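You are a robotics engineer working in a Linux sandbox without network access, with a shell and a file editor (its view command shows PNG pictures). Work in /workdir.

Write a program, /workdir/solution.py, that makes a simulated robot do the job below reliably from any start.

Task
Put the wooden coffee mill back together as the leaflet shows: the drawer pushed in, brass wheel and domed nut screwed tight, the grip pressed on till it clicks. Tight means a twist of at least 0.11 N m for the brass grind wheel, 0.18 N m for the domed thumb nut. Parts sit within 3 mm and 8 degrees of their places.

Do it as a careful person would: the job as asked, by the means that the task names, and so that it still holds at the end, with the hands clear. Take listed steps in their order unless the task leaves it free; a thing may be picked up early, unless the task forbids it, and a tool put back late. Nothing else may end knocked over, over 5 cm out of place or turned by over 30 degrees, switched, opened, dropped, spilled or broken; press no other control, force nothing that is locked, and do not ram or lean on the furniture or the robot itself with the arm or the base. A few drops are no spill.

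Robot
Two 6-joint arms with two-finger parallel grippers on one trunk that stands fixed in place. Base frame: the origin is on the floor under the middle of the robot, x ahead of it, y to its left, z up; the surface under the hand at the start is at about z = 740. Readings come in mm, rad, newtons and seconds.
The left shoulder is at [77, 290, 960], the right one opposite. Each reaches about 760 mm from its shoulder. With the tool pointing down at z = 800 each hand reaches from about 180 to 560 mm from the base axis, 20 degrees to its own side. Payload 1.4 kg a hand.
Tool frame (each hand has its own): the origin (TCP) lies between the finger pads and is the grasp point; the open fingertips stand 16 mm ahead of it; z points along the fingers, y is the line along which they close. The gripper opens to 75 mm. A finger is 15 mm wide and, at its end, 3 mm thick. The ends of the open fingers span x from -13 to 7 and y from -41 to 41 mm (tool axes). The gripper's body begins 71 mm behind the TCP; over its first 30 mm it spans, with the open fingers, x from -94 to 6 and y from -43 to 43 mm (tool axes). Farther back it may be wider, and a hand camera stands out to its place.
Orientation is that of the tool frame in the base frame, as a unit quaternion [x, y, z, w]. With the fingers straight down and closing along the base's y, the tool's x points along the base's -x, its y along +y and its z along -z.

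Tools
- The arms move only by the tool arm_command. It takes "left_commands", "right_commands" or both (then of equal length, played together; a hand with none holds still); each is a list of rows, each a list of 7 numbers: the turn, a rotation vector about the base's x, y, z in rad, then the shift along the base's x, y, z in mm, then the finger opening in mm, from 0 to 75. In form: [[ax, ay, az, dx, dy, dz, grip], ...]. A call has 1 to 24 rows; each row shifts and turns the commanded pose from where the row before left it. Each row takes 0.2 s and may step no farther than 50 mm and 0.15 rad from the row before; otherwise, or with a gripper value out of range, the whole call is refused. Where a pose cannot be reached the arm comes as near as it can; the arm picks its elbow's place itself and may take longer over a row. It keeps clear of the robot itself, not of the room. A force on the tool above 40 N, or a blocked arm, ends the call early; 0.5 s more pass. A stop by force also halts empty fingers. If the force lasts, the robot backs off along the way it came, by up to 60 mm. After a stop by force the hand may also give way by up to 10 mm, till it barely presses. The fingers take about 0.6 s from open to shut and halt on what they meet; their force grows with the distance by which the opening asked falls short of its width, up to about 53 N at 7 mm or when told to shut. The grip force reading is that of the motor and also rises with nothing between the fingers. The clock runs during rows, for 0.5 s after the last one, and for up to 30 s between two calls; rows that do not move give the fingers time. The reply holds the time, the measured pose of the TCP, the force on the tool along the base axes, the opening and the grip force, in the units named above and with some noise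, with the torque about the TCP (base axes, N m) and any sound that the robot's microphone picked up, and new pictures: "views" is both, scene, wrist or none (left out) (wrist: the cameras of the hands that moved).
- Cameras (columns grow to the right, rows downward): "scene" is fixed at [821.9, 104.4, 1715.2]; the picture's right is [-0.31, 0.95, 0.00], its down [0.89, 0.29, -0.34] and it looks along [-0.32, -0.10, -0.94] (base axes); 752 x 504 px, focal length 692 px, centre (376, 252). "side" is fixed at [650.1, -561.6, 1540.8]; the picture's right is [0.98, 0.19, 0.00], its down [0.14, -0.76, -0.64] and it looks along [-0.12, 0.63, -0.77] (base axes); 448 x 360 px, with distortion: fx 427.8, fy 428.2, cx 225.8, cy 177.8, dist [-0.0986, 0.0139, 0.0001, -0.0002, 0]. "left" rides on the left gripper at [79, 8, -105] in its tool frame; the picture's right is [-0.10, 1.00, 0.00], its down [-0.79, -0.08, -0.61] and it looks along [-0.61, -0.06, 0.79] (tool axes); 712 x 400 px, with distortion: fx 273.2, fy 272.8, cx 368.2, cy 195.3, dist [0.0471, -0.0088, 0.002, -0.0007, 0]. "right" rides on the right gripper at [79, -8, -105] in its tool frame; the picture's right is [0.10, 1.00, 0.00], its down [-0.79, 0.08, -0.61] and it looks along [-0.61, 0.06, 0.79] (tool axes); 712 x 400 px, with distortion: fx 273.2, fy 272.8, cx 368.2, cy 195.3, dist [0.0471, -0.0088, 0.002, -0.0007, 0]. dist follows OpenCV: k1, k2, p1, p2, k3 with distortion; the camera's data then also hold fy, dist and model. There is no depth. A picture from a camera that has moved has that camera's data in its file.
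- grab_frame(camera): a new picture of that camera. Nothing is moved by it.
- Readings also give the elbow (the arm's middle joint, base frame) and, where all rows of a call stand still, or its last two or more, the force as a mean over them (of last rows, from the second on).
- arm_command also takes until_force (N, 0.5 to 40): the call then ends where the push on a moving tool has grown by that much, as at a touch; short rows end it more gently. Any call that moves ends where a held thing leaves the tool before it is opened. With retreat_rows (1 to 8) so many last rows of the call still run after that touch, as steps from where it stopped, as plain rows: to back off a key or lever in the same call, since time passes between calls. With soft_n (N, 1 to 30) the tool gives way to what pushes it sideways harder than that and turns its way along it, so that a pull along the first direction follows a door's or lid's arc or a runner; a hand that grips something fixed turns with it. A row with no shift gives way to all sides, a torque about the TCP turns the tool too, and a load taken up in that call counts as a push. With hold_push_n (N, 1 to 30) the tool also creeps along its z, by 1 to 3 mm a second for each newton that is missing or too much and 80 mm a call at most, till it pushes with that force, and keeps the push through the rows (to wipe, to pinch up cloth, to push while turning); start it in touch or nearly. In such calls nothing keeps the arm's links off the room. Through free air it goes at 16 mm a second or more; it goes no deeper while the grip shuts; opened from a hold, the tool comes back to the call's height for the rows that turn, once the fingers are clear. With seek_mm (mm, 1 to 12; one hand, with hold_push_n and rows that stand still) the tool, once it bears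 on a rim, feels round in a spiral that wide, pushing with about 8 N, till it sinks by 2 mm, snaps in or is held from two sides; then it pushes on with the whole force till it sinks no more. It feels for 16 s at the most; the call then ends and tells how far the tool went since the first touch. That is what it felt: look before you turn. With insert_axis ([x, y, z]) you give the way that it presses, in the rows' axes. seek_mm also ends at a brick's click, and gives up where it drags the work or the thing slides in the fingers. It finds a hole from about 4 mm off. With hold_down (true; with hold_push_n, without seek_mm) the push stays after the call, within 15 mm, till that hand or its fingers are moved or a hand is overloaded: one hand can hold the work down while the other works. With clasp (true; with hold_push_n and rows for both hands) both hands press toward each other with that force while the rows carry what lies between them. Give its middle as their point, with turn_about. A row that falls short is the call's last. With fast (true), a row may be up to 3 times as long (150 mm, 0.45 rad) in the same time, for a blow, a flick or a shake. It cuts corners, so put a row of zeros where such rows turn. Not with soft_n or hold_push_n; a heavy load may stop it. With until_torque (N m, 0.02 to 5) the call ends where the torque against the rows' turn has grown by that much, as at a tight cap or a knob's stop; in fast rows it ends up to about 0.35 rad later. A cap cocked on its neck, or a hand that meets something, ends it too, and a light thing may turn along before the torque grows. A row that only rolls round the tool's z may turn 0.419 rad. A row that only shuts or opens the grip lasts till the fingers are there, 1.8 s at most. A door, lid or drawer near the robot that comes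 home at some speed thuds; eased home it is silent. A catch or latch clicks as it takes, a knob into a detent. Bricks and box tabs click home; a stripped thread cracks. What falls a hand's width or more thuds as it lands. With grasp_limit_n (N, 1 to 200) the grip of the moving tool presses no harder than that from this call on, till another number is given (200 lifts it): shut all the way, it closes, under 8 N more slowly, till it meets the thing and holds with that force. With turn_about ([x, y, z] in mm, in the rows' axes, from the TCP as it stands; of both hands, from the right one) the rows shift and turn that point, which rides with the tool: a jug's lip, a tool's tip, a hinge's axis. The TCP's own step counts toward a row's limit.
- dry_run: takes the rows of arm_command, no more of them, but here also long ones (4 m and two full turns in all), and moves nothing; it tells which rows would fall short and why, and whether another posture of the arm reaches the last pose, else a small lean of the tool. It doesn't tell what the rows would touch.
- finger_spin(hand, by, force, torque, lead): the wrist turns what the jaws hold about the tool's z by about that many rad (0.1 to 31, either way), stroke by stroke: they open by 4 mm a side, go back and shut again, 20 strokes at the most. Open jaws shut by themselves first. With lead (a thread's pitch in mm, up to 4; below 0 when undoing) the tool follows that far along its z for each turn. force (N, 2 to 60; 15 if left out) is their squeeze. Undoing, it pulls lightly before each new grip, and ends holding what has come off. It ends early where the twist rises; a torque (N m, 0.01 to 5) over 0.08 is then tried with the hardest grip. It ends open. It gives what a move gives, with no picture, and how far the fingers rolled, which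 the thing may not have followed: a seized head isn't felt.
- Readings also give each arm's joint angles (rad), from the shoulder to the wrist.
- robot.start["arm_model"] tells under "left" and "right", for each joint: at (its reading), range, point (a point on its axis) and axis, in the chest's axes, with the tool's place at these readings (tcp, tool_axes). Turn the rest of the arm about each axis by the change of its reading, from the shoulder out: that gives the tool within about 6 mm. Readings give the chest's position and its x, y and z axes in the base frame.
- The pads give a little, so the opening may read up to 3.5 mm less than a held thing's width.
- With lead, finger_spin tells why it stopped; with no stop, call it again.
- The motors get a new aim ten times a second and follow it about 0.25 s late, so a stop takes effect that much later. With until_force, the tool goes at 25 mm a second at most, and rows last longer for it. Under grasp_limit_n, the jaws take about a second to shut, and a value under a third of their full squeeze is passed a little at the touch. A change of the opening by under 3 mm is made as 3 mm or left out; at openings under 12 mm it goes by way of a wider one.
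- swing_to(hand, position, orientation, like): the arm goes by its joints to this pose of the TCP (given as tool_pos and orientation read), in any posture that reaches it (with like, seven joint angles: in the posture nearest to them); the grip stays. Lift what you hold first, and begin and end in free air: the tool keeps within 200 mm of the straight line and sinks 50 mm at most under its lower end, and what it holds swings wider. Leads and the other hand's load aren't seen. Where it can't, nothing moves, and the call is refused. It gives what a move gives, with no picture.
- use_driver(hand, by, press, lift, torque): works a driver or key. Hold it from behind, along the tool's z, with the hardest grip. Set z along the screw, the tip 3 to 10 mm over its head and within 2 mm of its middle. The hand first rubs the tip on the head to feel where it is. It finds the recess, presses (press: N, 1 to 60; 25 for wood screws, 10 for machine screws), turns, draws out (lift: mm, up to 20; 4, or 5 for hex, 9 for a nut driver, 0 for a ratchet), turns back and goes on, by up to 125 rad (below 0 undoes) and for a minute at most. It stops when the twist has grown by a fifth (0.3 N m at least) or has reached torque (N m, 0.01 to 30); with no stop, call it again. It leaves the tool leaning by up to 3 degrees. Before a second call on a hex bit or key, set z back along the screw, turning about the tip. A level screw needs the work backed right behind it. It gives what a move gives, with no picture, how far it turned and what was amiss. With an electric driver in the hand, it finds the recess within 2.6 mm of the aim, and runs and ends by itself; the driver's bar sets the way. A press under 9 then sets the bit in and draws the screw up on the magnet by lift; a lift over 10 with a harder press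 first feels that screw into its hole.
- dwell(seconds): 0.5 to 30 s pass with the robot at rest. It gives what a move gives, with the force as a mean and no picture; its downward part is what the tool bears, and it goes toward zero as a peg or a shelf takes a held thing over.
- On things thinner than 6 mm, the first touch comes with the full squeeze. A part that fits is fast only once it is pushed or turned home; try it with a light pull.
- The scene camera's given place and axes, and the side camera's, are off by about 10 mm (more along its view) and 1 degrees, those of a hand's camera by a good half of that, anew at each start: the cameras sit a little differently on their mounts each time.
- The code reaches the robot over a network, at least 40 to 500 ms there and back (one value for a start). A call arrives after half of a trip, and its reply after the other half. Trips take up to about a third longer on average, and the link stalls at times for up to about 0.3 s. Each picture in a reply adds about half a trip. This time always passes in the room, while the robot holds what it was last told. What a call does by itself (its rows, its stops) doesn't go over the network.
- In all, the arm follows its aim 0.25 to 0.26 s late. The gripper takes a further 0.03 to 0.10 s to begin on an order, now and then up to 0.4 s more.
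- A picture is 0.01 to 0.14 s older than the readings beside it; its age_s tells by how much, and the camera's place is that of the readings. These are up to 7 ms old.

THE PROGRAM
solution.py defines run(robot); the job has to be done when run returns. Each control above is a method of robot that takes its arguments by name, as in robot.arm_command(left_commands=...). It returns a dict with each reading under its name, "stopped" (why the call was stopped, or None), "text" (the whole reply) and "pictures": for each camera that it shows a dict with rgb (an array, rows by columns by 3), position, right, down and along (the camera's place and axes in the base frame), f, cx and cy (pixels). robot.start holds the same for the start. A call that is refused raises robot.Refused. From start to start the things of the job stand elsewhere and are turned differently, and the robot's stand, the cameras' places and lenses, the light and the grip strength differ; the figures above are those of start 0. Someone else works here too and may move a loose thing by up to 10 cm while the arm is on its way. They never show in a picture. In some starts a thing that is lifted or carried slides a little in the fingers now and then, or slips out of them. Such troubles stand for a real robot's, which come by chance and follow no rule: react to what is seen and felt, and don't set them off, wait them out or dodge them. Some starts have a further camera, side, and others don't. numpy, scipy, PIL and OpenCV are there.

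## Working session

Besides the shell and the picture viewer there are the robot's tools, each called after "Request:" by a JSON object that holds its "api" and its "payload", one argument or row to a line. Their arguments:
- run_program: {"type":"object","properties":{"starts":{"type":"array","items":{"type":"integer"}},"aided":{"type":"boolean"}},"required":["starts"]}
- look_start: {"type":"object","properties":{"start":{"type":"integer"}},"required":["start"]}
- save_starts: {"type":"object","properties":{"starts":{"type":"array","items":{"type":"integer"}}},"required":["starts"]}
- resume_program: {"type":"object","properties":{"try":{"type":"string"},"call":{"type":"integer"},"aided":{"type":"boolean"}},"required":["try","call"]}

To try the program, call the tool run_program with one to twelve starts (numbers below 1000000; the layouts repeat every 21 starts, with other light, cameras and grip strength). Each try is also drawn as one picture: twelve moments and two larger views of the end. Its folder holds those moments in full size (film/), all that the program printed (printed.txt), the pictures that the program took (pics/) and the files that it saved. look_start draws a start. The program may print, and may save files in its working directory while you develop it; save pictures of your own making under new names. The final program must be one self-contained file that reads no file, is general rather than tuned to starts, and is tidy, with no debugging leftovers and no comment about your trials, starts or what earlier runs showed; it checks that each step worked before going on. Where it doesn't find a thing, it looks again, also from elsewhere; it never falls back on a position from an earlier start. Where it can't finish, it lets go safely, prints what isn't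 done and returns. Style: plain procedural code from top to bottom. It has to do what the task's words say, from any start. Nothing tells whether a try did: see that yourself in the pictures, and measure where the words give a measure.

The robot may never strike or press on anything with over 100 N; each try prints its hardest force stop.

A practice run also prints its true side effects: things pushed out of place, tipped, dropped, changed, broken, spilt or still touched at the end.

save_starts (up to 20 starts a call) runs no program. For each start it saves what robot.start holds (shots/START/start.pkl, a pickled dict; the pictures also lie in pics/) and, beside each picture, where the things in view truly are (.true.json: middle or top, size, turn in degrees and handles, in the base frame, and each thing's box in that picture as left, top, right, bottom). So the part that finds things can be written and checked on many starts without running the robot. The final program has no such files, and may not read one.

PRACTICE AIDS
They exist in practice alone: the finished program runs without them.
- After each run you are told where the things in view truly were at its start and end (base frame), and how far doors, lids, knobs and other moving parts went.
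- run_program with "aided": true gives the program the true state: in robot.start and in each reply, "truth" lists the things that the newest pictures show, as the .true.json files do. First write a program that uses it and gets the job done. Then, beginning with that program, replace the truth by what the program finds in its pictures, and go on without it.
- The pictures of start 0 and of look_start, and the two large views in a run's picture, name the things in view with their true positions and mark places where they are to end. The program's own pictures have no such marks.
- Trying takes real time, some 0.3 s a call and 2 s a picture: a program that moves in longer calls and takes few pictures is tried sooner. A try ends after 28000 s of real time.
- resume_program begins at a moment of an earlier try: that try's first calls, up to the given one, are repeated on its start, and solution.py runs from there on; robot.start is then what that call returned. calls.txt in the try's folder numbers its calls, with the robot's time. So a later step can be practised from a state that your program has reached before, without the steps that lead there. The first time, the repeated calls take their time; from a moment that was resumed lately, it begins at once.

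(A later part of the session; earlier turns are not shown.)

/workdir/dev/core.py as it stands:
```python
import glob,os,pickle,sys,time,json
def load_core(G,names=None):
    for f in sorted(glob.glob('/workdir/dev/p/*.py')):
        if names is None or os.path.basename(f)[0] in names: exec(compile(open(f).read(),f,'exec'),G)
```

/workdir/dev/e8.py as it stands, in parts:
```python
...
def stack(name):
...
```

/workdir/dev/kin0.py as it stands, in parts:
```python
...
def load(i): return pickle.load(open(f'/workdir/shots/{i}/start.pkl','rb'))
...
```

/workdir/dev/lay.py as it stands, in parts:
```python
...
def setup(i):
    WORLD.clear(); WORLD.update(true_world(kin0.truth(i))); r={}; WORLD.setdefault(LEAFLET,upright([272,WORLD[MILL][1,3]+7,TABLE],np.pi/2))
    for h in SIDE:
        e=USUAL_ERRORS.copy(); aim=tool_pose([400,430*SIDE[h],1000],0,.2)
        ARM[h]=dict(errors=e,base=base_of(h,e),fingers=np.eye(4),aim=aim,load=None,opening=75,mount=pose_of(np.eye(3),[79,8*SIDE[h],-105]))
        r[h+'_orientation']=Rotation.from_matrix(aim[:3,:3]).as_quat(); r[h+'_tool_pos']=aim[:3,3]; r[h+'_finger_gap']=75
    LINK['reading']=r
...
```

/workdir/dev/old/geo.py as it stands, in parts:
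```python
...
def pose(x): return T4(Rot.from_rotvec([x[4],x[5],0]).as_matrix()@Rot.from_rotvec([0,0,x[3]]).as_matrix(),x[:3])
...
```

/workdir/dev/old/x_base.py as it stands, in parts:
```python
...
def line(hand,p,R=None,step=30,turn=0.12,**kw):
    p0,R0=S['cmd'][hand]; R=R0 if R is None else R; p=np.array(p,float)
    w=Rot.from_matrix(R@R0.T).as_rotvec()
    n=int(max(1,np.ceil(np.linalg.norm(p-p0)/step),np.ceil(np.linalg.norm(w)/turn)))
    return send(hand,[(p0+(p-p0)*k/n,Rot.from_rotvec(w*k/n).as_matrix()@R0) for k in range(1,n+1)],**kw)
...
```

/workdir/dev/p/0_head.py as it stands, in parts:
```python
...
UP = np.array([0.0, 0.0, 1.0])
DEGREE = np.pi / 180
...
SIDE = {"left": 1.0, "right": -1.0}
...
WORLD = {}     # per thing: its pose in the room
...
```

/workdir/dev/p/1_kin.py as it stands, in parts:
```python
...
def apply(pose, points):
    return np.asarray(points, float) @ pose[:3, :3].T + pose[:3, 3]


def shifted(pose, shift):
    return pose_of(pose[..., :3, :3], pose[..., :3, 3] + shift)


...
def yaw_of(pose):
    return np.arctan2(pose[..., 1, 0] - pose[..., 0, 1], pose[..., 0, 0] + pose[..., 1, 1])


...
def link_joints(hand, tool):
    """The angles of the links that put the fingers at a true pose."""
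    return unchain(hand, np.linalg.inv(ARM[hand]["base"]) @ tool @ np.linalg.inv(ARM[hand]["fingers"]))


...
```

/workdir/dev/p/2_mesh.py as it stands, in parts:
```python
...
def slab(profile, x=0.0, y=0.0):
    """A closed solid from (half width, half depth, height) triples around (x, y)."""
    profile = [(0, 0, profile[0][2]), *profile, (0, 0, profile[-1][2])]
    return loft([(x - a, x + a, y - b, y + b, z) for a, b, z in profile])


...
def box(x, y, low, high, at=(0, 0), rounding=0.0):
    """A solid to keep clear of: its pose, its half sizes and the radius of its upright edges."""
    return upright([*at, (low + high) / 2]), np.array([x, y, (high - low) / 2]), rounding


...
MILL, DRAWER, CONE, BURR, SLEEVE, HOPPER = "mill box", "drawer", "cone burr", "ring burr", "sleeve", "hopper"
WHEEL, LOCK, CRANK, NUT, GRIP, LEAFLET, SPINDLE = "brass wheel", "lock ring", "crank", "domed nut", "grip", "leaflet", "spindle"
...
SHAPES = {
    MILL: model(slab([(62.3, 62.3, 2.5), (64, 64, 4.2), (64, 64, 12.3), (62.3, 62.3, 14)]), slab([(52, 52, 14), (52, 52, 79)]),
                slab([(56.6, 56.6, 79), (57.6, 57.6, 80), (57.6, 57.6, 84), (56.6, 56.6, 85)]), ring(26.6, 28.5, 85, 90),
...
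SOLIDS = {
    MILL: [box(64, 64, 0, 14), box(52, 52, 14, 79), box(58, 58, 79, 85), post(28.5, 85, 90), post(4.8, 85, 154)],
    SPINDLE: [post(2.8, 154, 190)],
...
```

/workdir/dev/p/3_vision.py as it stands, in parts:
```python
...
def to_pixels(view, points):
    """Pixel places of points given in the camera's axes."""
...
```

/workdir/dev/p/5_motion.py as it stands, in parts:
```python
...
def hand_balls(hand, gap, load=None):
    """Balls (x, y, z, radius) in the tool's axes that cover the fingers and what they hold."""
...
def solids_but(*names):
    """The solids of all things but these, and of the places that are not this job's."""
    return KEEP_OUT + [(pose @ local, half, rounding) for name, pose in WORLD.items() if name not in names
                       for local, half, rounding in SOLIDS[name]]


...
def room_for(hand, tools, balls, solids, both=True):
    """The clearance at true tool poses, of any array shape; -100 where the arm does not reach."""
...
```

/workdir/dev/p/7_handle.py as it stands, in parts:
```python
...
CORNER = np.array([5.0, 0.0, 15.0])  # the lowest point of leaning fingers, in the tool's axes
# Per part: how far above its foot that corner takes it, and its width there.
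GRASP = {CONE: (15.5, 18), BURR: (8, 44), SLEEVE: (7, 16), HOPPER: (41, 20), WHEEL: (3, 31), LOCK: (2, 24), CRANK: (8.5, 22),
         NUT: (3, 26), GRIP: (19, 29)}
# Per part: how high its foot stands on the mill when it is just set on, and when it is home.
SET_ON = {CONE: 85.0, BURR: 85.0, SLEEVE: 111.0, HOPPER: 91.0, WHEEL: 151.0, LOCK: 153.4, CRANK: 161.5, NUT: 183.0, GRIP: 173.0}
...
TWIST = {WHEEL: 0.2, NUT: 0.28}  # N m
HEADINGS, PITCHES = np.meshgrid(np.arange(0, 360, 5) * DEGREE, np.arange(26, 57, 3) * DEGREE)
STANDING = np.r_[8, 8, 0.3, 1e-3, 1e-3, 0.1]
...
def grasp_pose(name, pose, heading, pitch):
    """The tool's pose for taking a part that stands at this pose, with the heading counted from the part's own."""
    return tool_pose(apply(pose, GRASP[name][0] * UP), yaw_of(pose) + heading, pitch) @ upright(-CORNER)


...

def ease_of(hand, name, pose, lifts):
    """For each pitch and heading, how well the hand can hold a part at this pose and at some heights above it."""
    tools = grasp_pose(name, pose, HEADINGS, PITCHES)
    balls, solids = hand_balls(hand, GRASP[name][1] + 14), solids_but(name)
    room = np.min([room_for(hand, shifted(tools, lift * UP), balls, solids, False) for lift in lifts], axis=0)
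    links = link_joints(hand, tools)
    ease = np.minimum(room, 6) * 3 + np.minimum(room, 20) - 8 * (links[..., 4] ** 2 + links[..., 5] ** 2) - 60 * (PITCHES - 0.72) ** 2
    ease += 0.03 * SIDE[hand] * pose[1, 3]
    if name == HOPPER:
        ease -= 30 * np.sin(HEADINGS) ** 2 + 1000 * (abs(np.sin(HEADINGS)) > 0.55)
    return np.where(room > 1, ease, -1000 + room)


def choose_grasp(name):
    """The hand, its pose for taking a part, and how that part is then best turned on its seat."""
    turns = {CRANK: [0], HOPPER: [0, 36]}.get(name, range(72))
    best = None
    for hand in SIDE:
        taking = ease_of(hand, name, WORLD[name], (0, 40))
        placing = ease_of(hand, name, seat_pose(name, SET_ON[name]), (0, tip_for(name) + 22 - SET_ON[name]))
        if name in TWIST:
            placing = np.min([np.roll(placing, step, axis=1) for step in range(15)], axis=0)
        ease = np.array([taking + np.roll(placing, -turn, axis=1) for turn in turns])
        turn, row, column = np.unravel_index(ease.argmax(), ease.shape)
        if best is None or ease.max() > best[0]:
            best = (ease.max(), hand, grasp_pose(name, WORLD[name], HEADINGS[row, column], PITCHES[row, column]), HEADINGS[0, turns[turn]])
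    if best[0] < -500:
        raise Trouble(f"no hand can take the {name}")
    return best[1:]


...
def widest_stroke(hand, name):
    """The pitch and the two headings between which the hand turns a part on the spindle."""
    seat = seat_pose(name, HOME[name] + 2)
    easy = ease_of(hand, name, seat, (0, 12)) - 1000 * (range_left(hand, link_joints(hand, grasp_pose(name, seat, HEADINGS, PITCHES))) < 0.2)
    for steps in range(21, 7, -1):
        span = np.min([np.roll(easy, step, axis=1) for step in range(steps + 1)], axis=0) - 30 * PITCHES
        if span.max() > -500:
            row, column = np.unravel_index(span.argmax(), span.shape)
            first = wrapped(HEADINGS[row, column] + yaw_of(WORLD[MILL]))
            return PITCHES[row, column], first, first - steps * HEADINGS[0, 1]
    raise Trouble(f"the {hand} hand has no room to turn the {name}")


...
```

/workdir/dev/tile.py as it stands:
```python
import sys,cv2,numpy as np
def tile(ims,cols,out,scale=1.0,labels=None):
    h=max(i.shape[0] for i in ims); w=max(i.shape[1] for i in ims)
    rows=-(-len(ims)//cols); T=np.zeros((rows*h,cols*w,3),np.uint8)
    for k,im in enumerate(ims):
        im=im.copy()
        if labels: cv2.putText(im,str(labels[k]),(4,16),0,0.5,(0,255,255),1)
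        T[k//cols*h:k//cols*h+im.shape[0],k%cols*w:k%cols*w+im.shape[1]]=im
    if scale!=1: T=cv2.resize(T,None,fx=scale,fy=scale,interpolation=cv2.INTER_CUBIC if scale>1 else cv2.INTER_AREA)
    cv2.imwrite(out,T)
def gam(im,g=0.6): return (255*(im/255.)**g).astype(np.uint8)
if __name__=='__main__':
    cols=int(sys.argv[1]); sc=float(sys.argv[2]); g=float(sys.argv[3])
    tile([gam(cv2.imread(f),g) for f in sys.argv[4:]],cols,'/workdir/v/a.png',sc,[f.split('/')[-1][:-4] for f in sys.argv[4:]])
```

```bash
cd /workdir/dev; cat > t10.py <<'EOF'
from lay import *
from tile import tile,gam
ims=[]
for f in sorted(glob.glob('/workdir/runs/030_start1/slot*.pkl')):
    v,M,cam=pickle.load(open(f,'rb')); print(apply(np.linalg.inv(M),cam[:3,3]))
    X,Z=np.meshgrid(np.arange(-60,60,0.2),np.arange(70,0,-0.2)); P=np.stack([X,np.full_like(X,-52),Z],-1)
    px=to_pixels(v,apply(np.linalg.inv(cam)@M,P)).astype(np.float32)
    im=gam(cv2.remap(v['rgb'][...,::-1],px,None,cv2.INTER_CUBIC),0.6)
    for x in range(-50,51,10): cv2.line(im,(int((x+60)*5),0),(int((x+60)*5),12),(0,255,255),1); cv2.putText(im,str(x),(int((x+60)*5)-8,24),0,0.35,(0,255,255))
    for z in range(10,70,10): cv2.line(im,(0,int((70-z)*5)),(14,int((70-z)*5)),(0,255,255),1); cv2.putText(im,str(z),(16,int((70-z)*5)+4),0,0.35,(0,255,255))
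    ims+=[im]; g=im.astype(float).mean(2); gx=np.abs(np.gradient(g[140:240].mean(0))); gz=np.abs(np.gradient(g[:,220:380].mean(1)))
    pk=lambda s,ax:[(round(float(ax[i]),1),round(float(s[i]),1)) for i in range(1,len(s)-1) if s[i]>=s[max(0,i-6):i+7].max() and s[i]>1.2]
    print(pk(gx,X[0]),pk(gz,Z[:,0]))
    last=v
tile(ims[:2]+[gam(last['rgb'][::-1,::-1,::-1],0.6)[25:375,56:656],ims[2]],2,'/workdir/v/a.png')
EOF
python3 t10.py
```

```text
[-149.2 -204.8   65. ]
[(-55.6, 7.3), (-54.0, 6.7), (-51.6, 1.2), (-30.0, 5.1), (25.8, 2.3), (31.2, 1.6), (51.6, 8.9)] [(69.2, 5.6), (66.8, 4.7), (65.0, 5.1), (60.6, 4.5), (58.0, 3.6), (53.0, 8.8), (20.0, 1.3), (13.2, 7.1), (10.4, 7.7), (7.2, 2.2)]
[-121.  -214.5   76.8]
[(-55.6, 6.3), (-54.0, 6.0), (-29.6, 7.3), (26.6, 2.6), (31.4, 1.9), (52.2, 7.6), (58.6, 6.7)] [(69.0, 6.0), (66.8, 4.7), (65.0, 5.7), (60.6, 5.8), (58.0, 3.1), (53.4, 10.6), (24.4, 1.4), (17.4, 1.3), (12.4, 3.4), (9.8, 2.6), (6.4, 1.9)]
[-143.  -230.1   60.9]
[(-55.6, 6.6), (-54.0, 5.8), (-29.6, 6.4), (26.2, 2.6), (31.2, 2.3), (51.4, 7.4), (59.2, 10.4)] [(69.2, 5.5), (66.8, 4.7), (65.0, 5.9), (60.8, 4.8), (58.0, 3.5), (53.0, 9.0), (21.0, 1.8), (14.6, 4.9), (10.8, 5.4), (8.0, 2.3), (0.4, 1.5)]
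```

View /workdir/v/a.png

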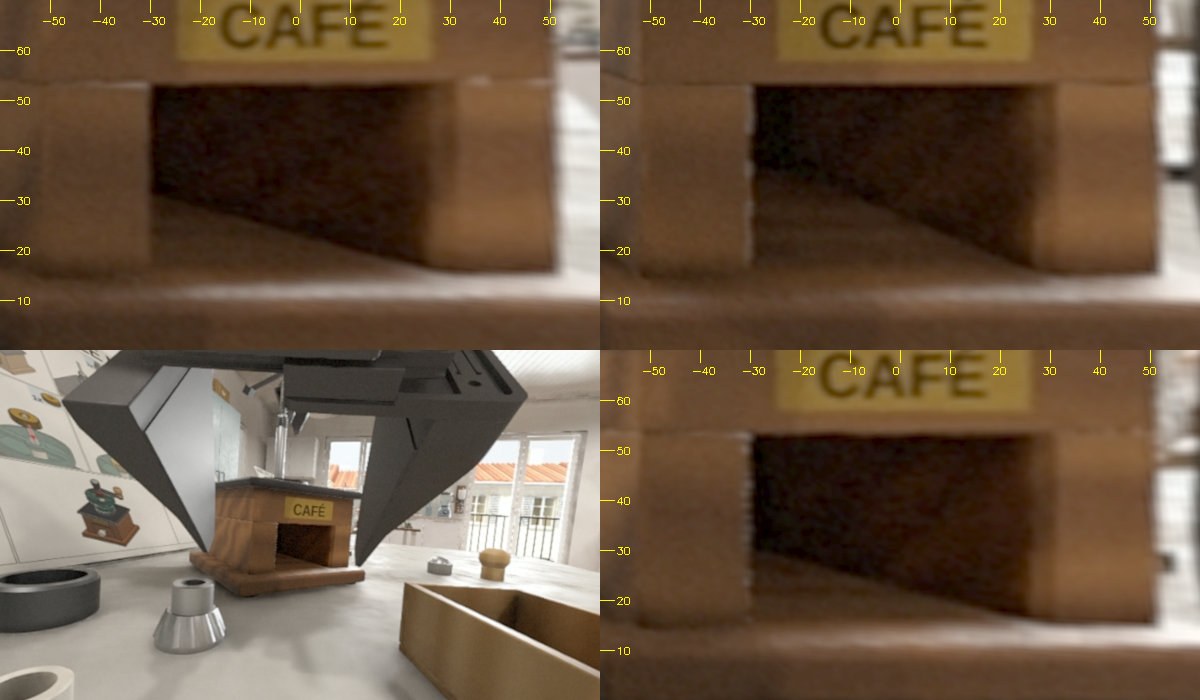

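```bash
cd /workdir/dev; python3 - <<'EOF'
s=open('p/2_mesh.py').read()
s=s.replace("(64, 64, 12.3), (62.3, 62.3, 14)]), slab([(52, 52, 14), (52, 52, 79)])","(64, 64, 12.6), (62, 62, 14.6)]), slab([(52, 52, 14.6), (52, 52, 79)])").replace("MILL: [box(64, 64, 0, 14), box(52, 52, 14, 79)","MILL: [box(64, 64, 0, 15), box(52, 52, 15, 79)")
open('p/2_mesh.py','w').write(s)
s=open('p/7_handle.py').read()
s=s.replace('''# Per part: how far above its foot that corner takes it, and its width there.
GRASP = {CONE: (15.5, 18), BURR: (8, 44), SLEEVE: (7, 16), HOPPER: (41, 20), WHEEL: (3, 31), LOCK: (2, 24), CRANK: (8.5, 22),
         NUT: (3, 26), GRIP: (19, 29)}
''','''# Per thing: where that corner takes it, and its width there. The mill is taken by its collar, the drawer by front and knob.
GRASP = {MILL: 86.5 * UP, DRAWER: np.array([2, -14.6, 17.5]), CONE: 15.5 * UP, BURR: 8 * UP, SLEEVE: 7 * UP, HOPPER: 41 * UP,
         WHEEL: 3 * UP, LOCK: 2 * UP, CRANK: 8.5 * UP, NUT: 3 * UP, GRIP: 19 * UP}
WIDTH = {MILL: 57, DRAWER: 29, CONE: 18, BURR: 44, SLEEVE: 16, HOPPER: 20, WHEEL: 31, LOCK: 24, CRANK: 22, NUT: 26, GRIP: 29}
''')
s=s.replace("apply(pose, GRASP[name][0] * UP)","pose[..., :3, :3] @ GRASP[name] + pose[..., :3, 3]").replace("GRASP[name][1]","WIDTH[name]")
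old=s[s.index("def ease_of("):s.index("def choose_grasp(")]
s=s.replace(old,'''def ease_of(hand, name, pose, lifts, but=()):
    """For each pitch and heading, how well the hand holds a thing at this pose and at some heights above it; below 0, it cannot."""
    suits = {MILL: PITCHES > 46 * DEGREE, DRAWER: (HEADINGS == 0) & (PITCHES < 54 * DEGREE),
             HOPPER: abs(np.sin(HEADINGS)) < 0.55}.get(name, PITCHES > 0)
    tools = grasp_pose(name, pose, HEADINGS[suits], PITCHES[suits])
    balls, solids = hand_balls(hand, WIDTH[name] + 14), solids_but(name, *but)
    room = np.min([room_for(hand, shifted(tools, lift * UP), balls, solids, False) for lift in lifts], axis=0)
    links = link_joints(hand, tools)
    ease = np.full(HEADINGS.shape, -1000.0)
    ease[suits] = np.where(room > 1.5, 100 + 3 * np.minimum(room, 6) + np.minimum(room, 20) + 0.03 * SIDE[hand] * pose[1, 3]
                           - 8 * (links[:, 4] ** 2 + links[:, 5] ** 2) - 60 * (PITCHES[suits] - 0.72) ** 2, room - 900)
    return ease - 30 * np.sin(HEADINGS) ** 2 * (name == HOPPER)


''')
s=s.replace("if best[0] < -500:","if best[0] < 0:").replace("if span.max() > -500:","if span.max() > 0:")
s=s.replace("np.arange(26, 57, 3)","np.arange(26, 60, 3)")
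open('p/7_handle.py','w').write(s)
EOF
cat > t11.py <<'EOF'
from lay import *
for i in range(20):
    setup(i); WORLD[SPINDLE]=WORLD[MILL]; out='%2d %s %.0f'%(i,WORLD[MILL][:2,3],np.degrees(yaw_of(WORLD[MILL])))
    for n in (DRAWER,CONE,BURR,SLEEVE,HOPPER,WHEEL,LOCK,CRANK,NUT,GRIP):
        e=max(ease_of(h,n,WORLD[n],(0,40)).max() for h in SIDE)
        if e<118:
            e2=max(ease_of(h,n,WORLD[n],(0,40),(MILL,SPINDLE)).max() for h in SIDE); e3=max(ease_of(h,n,WORLD[n],(0,40),(LEAFLET,)).max() for h in SIDE)
            e4=max(ease_of(h,n,WORLD[n],(0,40),[k for k in WORLD if k not in (MILL,SPINDLE,LEAFLET)]).max() for h in SIDE)
            out+=' | %s %s %.0f nomill %.0f noleaf %.0f noparts %.0f'%(n[-5:],WORLD[n][:2,3].round(),e,e2,e3,e4)
    print(out)
EOF
time python3 t11.py
```

```text
 0 [503. -16.] 102 | rawer [ 739. -109.] -1000 nomill -1000 noleaf -1000 noparts -1000 |  ring [395. 284.] 109 nomill 109 noleaf 136 noparts 109 | d nut [619.  -1.] -908 nomill 128 noleaf 115 noparts -908
 1 [524. -15.] 87
 2 [452.  -7.] 80 | d nut [661. -20.] -901 nomill -901 noleaf 129 noparts -899
 3 [500. -14.] 84 | rawer [ 746. -102.] -1000 nomill -1000 noleaf -1000 noparts -1000
 4 [464.   9.] 95
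 5 [484. -11.] 79
 6 [461.  -7.] 98
 7 [471.  -4.] 103
 8 [500. -17.] 100 | rawer [ 688. -138.] 114 nomill 114 noleaf 135 noparts 117
 9 [483. -19.] 82 |  burr [612. -36.] 107 nomill 130 noleaf 132 noparts 111
10 [529.  -2.] 101
11 [465. -23.] 92 | d nut [571.  30.] 114 nomill 129 noleaf 114 noparts 114
12 [444. -13.] 94 | rawer [ 691. -175.] 114 nomill 114 noleaf 114 noparts 120
13 [451.   3.] 79 | rawer [ 756. -103.] -1000 nomill -1000 noleaf -1000 noparts -1000 | d nut [633.  20.] 99 nomill 99 noleaf 129 noparts 107
14 [446.  -6.] 83 | d nut [562.   1.] 114 nomill 128 noleaf 119 noparts 114
15 [465.  -2.] 105 | d nut [693.  26.] -902 nomill -902 noleaf -901 noparts 124
16 [464.   1.] 79
17 [445.  -1.] 85
18 [455.   8.] 84 | d nut [705.   9.] -909 nomill -909 noleaf -909 noparts -909
19 [462.   5.] 97
real	0m32.871s
user	0m31.434s
sys	0m1.567s
```

```bash
cd /workdir/dev; ls; ls p; wc -l p/*.py h.py; cat p/0_head.py p/1_kin.py
```

```text
cal4.pkl
core.py
e10.py
e11.py
e12.py
e13.py
e14.py
e15.py
e5.py
e6.py
e7.py
e8.py
e9.py
fake.py
geo5.py
h.py
kin0.py
lay.py
lay2.py
lay3.py
lay4.py
mk.sh
old
p
plot.py
t10.py
t11.py
t2.py
t4.py
t5.py
t6.py
t7.py
t8.py
t9.py
tile.py
0_head.py
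1_kin.py
2_mesh.py
3_vision.py
4_calib.py
5_motion.py
6_survey.py
7_handle.py
   44 p/0_head.py
  155 p/1_kin.py
  116 p/2_mesh.py
  216 p/3_vision.py
  126 p/4_calib.py
  212 p/5_motion.py
   91 p/6_survey.py
  226 p/7_handle.py
   70 h.py
 1256 total
"""Puts the wooden coffee mill together with two arms."""
import cv2
import numpy as np
from scipy import linalg, ndimage, sparse
from scipy.sparse.csgraph import connected_components
from scipy.spatial.distance import cdist
from scipy.spatial.transform import Rotation

# Lengths are in mm, angles in rad, forces in N.
UP = np.array([0.0, 0.0, 1.0])
DEGREE = np.pi / 180
TABLE = 740.0
SIDE = {"left": 1.0, "right": -1.0}
OTHER = {"left": "right", "right": "left"}

ARM_ROOT = np.array([60.0, 300.0, 960.0])
UPPER_ARM, FOREARM, TOOL_AHEAD, TOOL_ASIDE = 264.0, np.hypot(245, 60), 166.3, 44.0
JOINT_LOW = np.array([-1.2, -1.5, 0.48, -1.45, -1.45, -1.98])
JOINT_HIGH = np.array([1.2, 2.0, 3.0, 1.45, 1.45, 1.98])
STIFFNESS = np.array([80.0, 80.0, 80.0, 10.0, 10.0, 10.0])  # N m per rad
ROW_GRAIN = np.repeat([10.0, 1e4], 3)
FRICTION = np.array([0.15, 0.25, 0.3, 0.22, 0.25, 0.22]) * DEGREE

# What an arm's readings leave out: where each kind of error lies in the vector, its usual value and its spread.
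OFFSET, SAG, PLAY, MOUNT, BASE = (slice(k, k + 6) for k in range(0, 30, 6))
USUAL_ERRORS = np.r_[np.zeros(6), np.array([0, 0.045, 0.035, 0.32, 0.37, 0]) * DEGREE,
                     -0.37, -0.04, -0.04, -0.03, -0.12, -0.14, np.zeros(6), 0, 0, 0, 0, -0.9 * DEGREE, 0]
ERROR_SPREAD = np.r_[np.array([1, 1, 1, 4, 2.5, 3]) * DEGREE, np.array([1e-3, 0.012, 0.02, 0.06, 0.1, 1e-3]) * DEGREE,
                     0.1, 0.03, 0.03, 0.03, 0.03, 0.05, 7, 4, 7, np.full(3, 0.4 * DEGREE),
                     12, 4, 6, np.array([0.2, 0.2, 0.01]) * DEGREE]
EDGE_NOISE = 0.7
POSE_SLACK = np.r_[0.35, 0.6, 0.35, np.full(3, 0.07 * DEGREE)]

ARM = {}       # per hand: calibration, last command and what it holds
WORLD = {}     # per thing: its pose in the room
MOUNTED = []   # the things that ride on the mill
LINK = {}      # the robot and its newest readings



class Trouble(Exception):
    """A step of the job that could not be done."""


# ---------------------------------------------------------------- poses

def pose_of(turn=np.eye(3), shift=(0, 0, 0)):
    """A 4 x 4 pose, or a stack of them."""
    turn, shift = np.asarray(turn, float), np.asarray(shift, float)
    pose = np.zeros(np.broadcast_shapes(turn.shape[:-2], shift.shape[:-1]) + (4, 4))
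    pose[..., :3, :3], pose[..., :3, 3], pose[..., 3, 3] = turn, shift, 1
    return pose


def spin(vector):
    return Rotation.from_rotvec(np.reshape(vector, (-1, 3))).as_matrix().reshape(np.shape(vector) + (3,))


def upright(point, yaw=0.0):
    return pose_of(spin(np.multiply.outer(yaw, UP)), point)


def apply(pose, points):
    return np.asarray(points, float) @ pose[:3, :3].T + pose[:3, 3]


def shifted(pose, shift):
    return pose_of(pose[..., :3, :3], pose[..., :3, 3] + shift)


def nudged(pose, step):
    """The pose shifted by step[:3] and turned about its own origin by step[3:], both in room axes."""
    return pose_of(spin(step[..., 3:]) @ pose[..., :3, :3], pose[..., :3, 3] + step[..., :3])


def step_between(start, end):
    turn = Rotation.from_matrix(end[..., :3, :3] @ np.swapaxes(start[..., :3, :3], -1, -2))
    return np.concatenate([end[..., :3, 3] - start[..., :3, 3], turn.as_rotvec()], -1)


def swung(pose, point, angle):
    """The pose turned about the vertical through a point."""
    return upright(point, angle) @ shifted(pose, -np.asarray(point, float))


def yaw_of(pose):
    return np.arctan2(pose[..., 1, 0] - pose[..., 0, 1], pose[..., 0, 0] + pose[..., 1, 1])


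def lean_of(pose):
    return np.arccos(np.clip(pose[..., 2, 2], -1, 1))


def wrapped(angle, period=2 * np.pi):
    return (angle + period / 2) % period - period / 2


def level(angle):
    """The horizontal unit vector of a heading."""
    return np.stack([np.cos(angle), np.sin(angle), np.zeros_like(angle)], -1)


def tool_pose(point, heading, pitch):
    """Jaws level, fingers leaning from straight down by the pitch toward the heading."""
    heading, pitch = np.broadcast_arrays(np.asarray(heading, float), np.asarray(pitch, float))
    sine, cosine = np.sin(pitch)[..., None], np.cos(pitch)[..., None]
    ahead = level(heading)
    return pose_of(np.stack([-cosine * ahead - sine * UP, level(heading + np.pi / 2), sine * ahead - cosine * UP], -1), point)


# ---------------------------------------------------------------- the arms

def chain(hand, joints):
    """Tool pose and link points for joints (azimuth, shoulder, elbow, wrist pitch, wrist swing, roll)."""
    azimuth, shoulder, elbow, wrist, swing, roll = np.moveaxis(np.asarray(joints, float)[..., None], -2, 0)
    out, across = level(azimuth[..., 0]), level(azimuth[..., 0] + np.pi / 2)

    def way(angle):
        return np.sin(angle) * out + np.cos(angle) * UP

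    root = ARM_ROOT * [1, SIDE[hand], 1] + 20 * out
    knee = root + UPPER_ARM * way(shoulder)
    bend = knee + 60 * way(shoulder + elbow - np.pi / 2)
    cuff = bend + 245 * way(shoulder + elbow)
    palm = cuff + 74 * way(shoulder + elbow + wrist)
    under = way(shoulder + elbow + wrist + np.pi / 2)
    z = np.cos(swing) * way(shoulder + elbow + wrist) + np.sin(swing) * across
    x = np.cos(roll) * under + np.sin(roll) * np.cross(z, under)
    tool = pose_of(np.stack([x, np.cross(z, x), z], -1), palm + TOOL_AHEAD * z + TOOL_ASIDE * x)
    return tool, (root, knee, bend, cuff, palm, under)


def unchain(hand, tool):
    """The joints that give a tool pose; out of reach, the elbow comes out straight."""
    x, z = tool[..., :3, 0], tool[..., :3, 2]
    palm = tool[..., :3, 3] - TOOL_AHEAD * z - TOOL_ASIDE * x - ARM_ROOT * [1, SIDE[hand], 1]
    azimuth = np.arctan2(palm[..., 1], palm[..., 0])
    out = level(azimuth)
    swing = np.arcsin(np.clip((z * level(azimuth + np.pi / 2)).sum(-1), -1, 1))
    pitch = np.arctan2((z * out).sum(-1), -z[..., 2])
    reach, rise = (palm * out).sum(-1) - 20 - 74 * np.sin(pitch), palm[..., 2] + 74 * np.cos(pitch)
    fold = np.arccos(np.clip((reach ** 2 + rise ** 2 - UPPER_ARM ** 2 - FOREARM ** 2) / (2 * UPPER_ARM * FOREARM), -1, 1))
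    shoulder = np.arctan2(reach, rise) - np.arctan2(FOREARM * np.sin(fold), UPPER_ARM + FOREARM * np.cos(fold))
    elbow = fold + np.arctan2(60, 245)
    under = -np.cos(pitch)[..., None] * out - np.sin(pitch)[..., None] * UP
    roll = np.arctan2((x * np.cross(z, under)).sum(-1), (x * under).sum(-1))
    return np.stack([azimuth, shoulder, elbow, np.pi - pitch - shoulder - elbow, swing, roll], -1)


def gravity_load(hand, joints):
    """The torque of the arm's own weight on each joint, in N m."""
    tool, (root, knee, bend, cuff, palm, _) = chain(hand, joints[..., None, :] + 1e-4 * np.eye(7, 6))
    energy = 9.81e-3 * (0.735 * (root + knee) + 0.49 * (bend + cuff) + 0.235 * (cuff + palm)
                        + 1.1 * palm + 73.5 * tool[..., :3, 2])[..., 2]
    return (energy[..., 6:] - energy[..., :6]) / 1e-4


def joint_error(errors, load, lag):
    """How far the links stand from the motors' readings: offset, sag under their weight, and play."""
    return errors[..., OFFSET] + errors[..., SAG] * load + errors[..., PLAY] * np.clip(lag, -0.008, 0.008)


def base_of(hand, errors):
    root = ARM_ROOT * [1, SIDE[hand], 1]
    return nudged(upright(root), errors[..., BASE]) @ upright(-root)


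def mount_of(hand, errors):
    return nudged(ARM[hand]["mount"], errors[..., MOUNT])


def true_tool(hand, joints, lag):
    """Where the fingers truly are when the motors read these joints and trail their aim by lag."""
    arm = ARM[hand]
    return arm["base"] @ chain(hand, joints + joint_error(arm["errors"], gravity_load(hand, joints), lag))[0] @ arm["fingers"]


def link_joints(hand, tool):
    """The angles of the links that put the fingers at a true pose."""
    return unchain(hand, np.linalg.inv(ARM[hand]["base"]) @ tool @ np.linalg.inv(ARM[hand]["fingers"]))


def motor_joints(hand, links):
    return links - joint_error(ARM[hand]["errors"], gravity_load(hand, links), 0.0)


def range_left(hand, links):
    """How far the joints are from the ends of their range; a stretched arm bends its wrist less far."""
    motors = motor_joints(hand, links)
    return np.minimum(np.minimum(motors - JOINT_LOW, JOINT_HIGH - motors).min(-1), 1.05 + 0.42 * motors[..., 2] - motors[..., 3])


def jacobian(hand, joints):
    """For each joint, the tool's shift (m) and turn per rad."""
    tools = chain(hand, joints[..., None, :] + 1e-5 * np.eye(7, 6))[0]
    return step_between(tools[..., 6:, :, :].repeat(6, -3).reshape(-1, 4, 4), tools[..., :6, :, :].reshape(-1, 4, 4)).reshape(
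        joints.shape + (6,)) * np.repeat([1e2, 1e5], 3)
```

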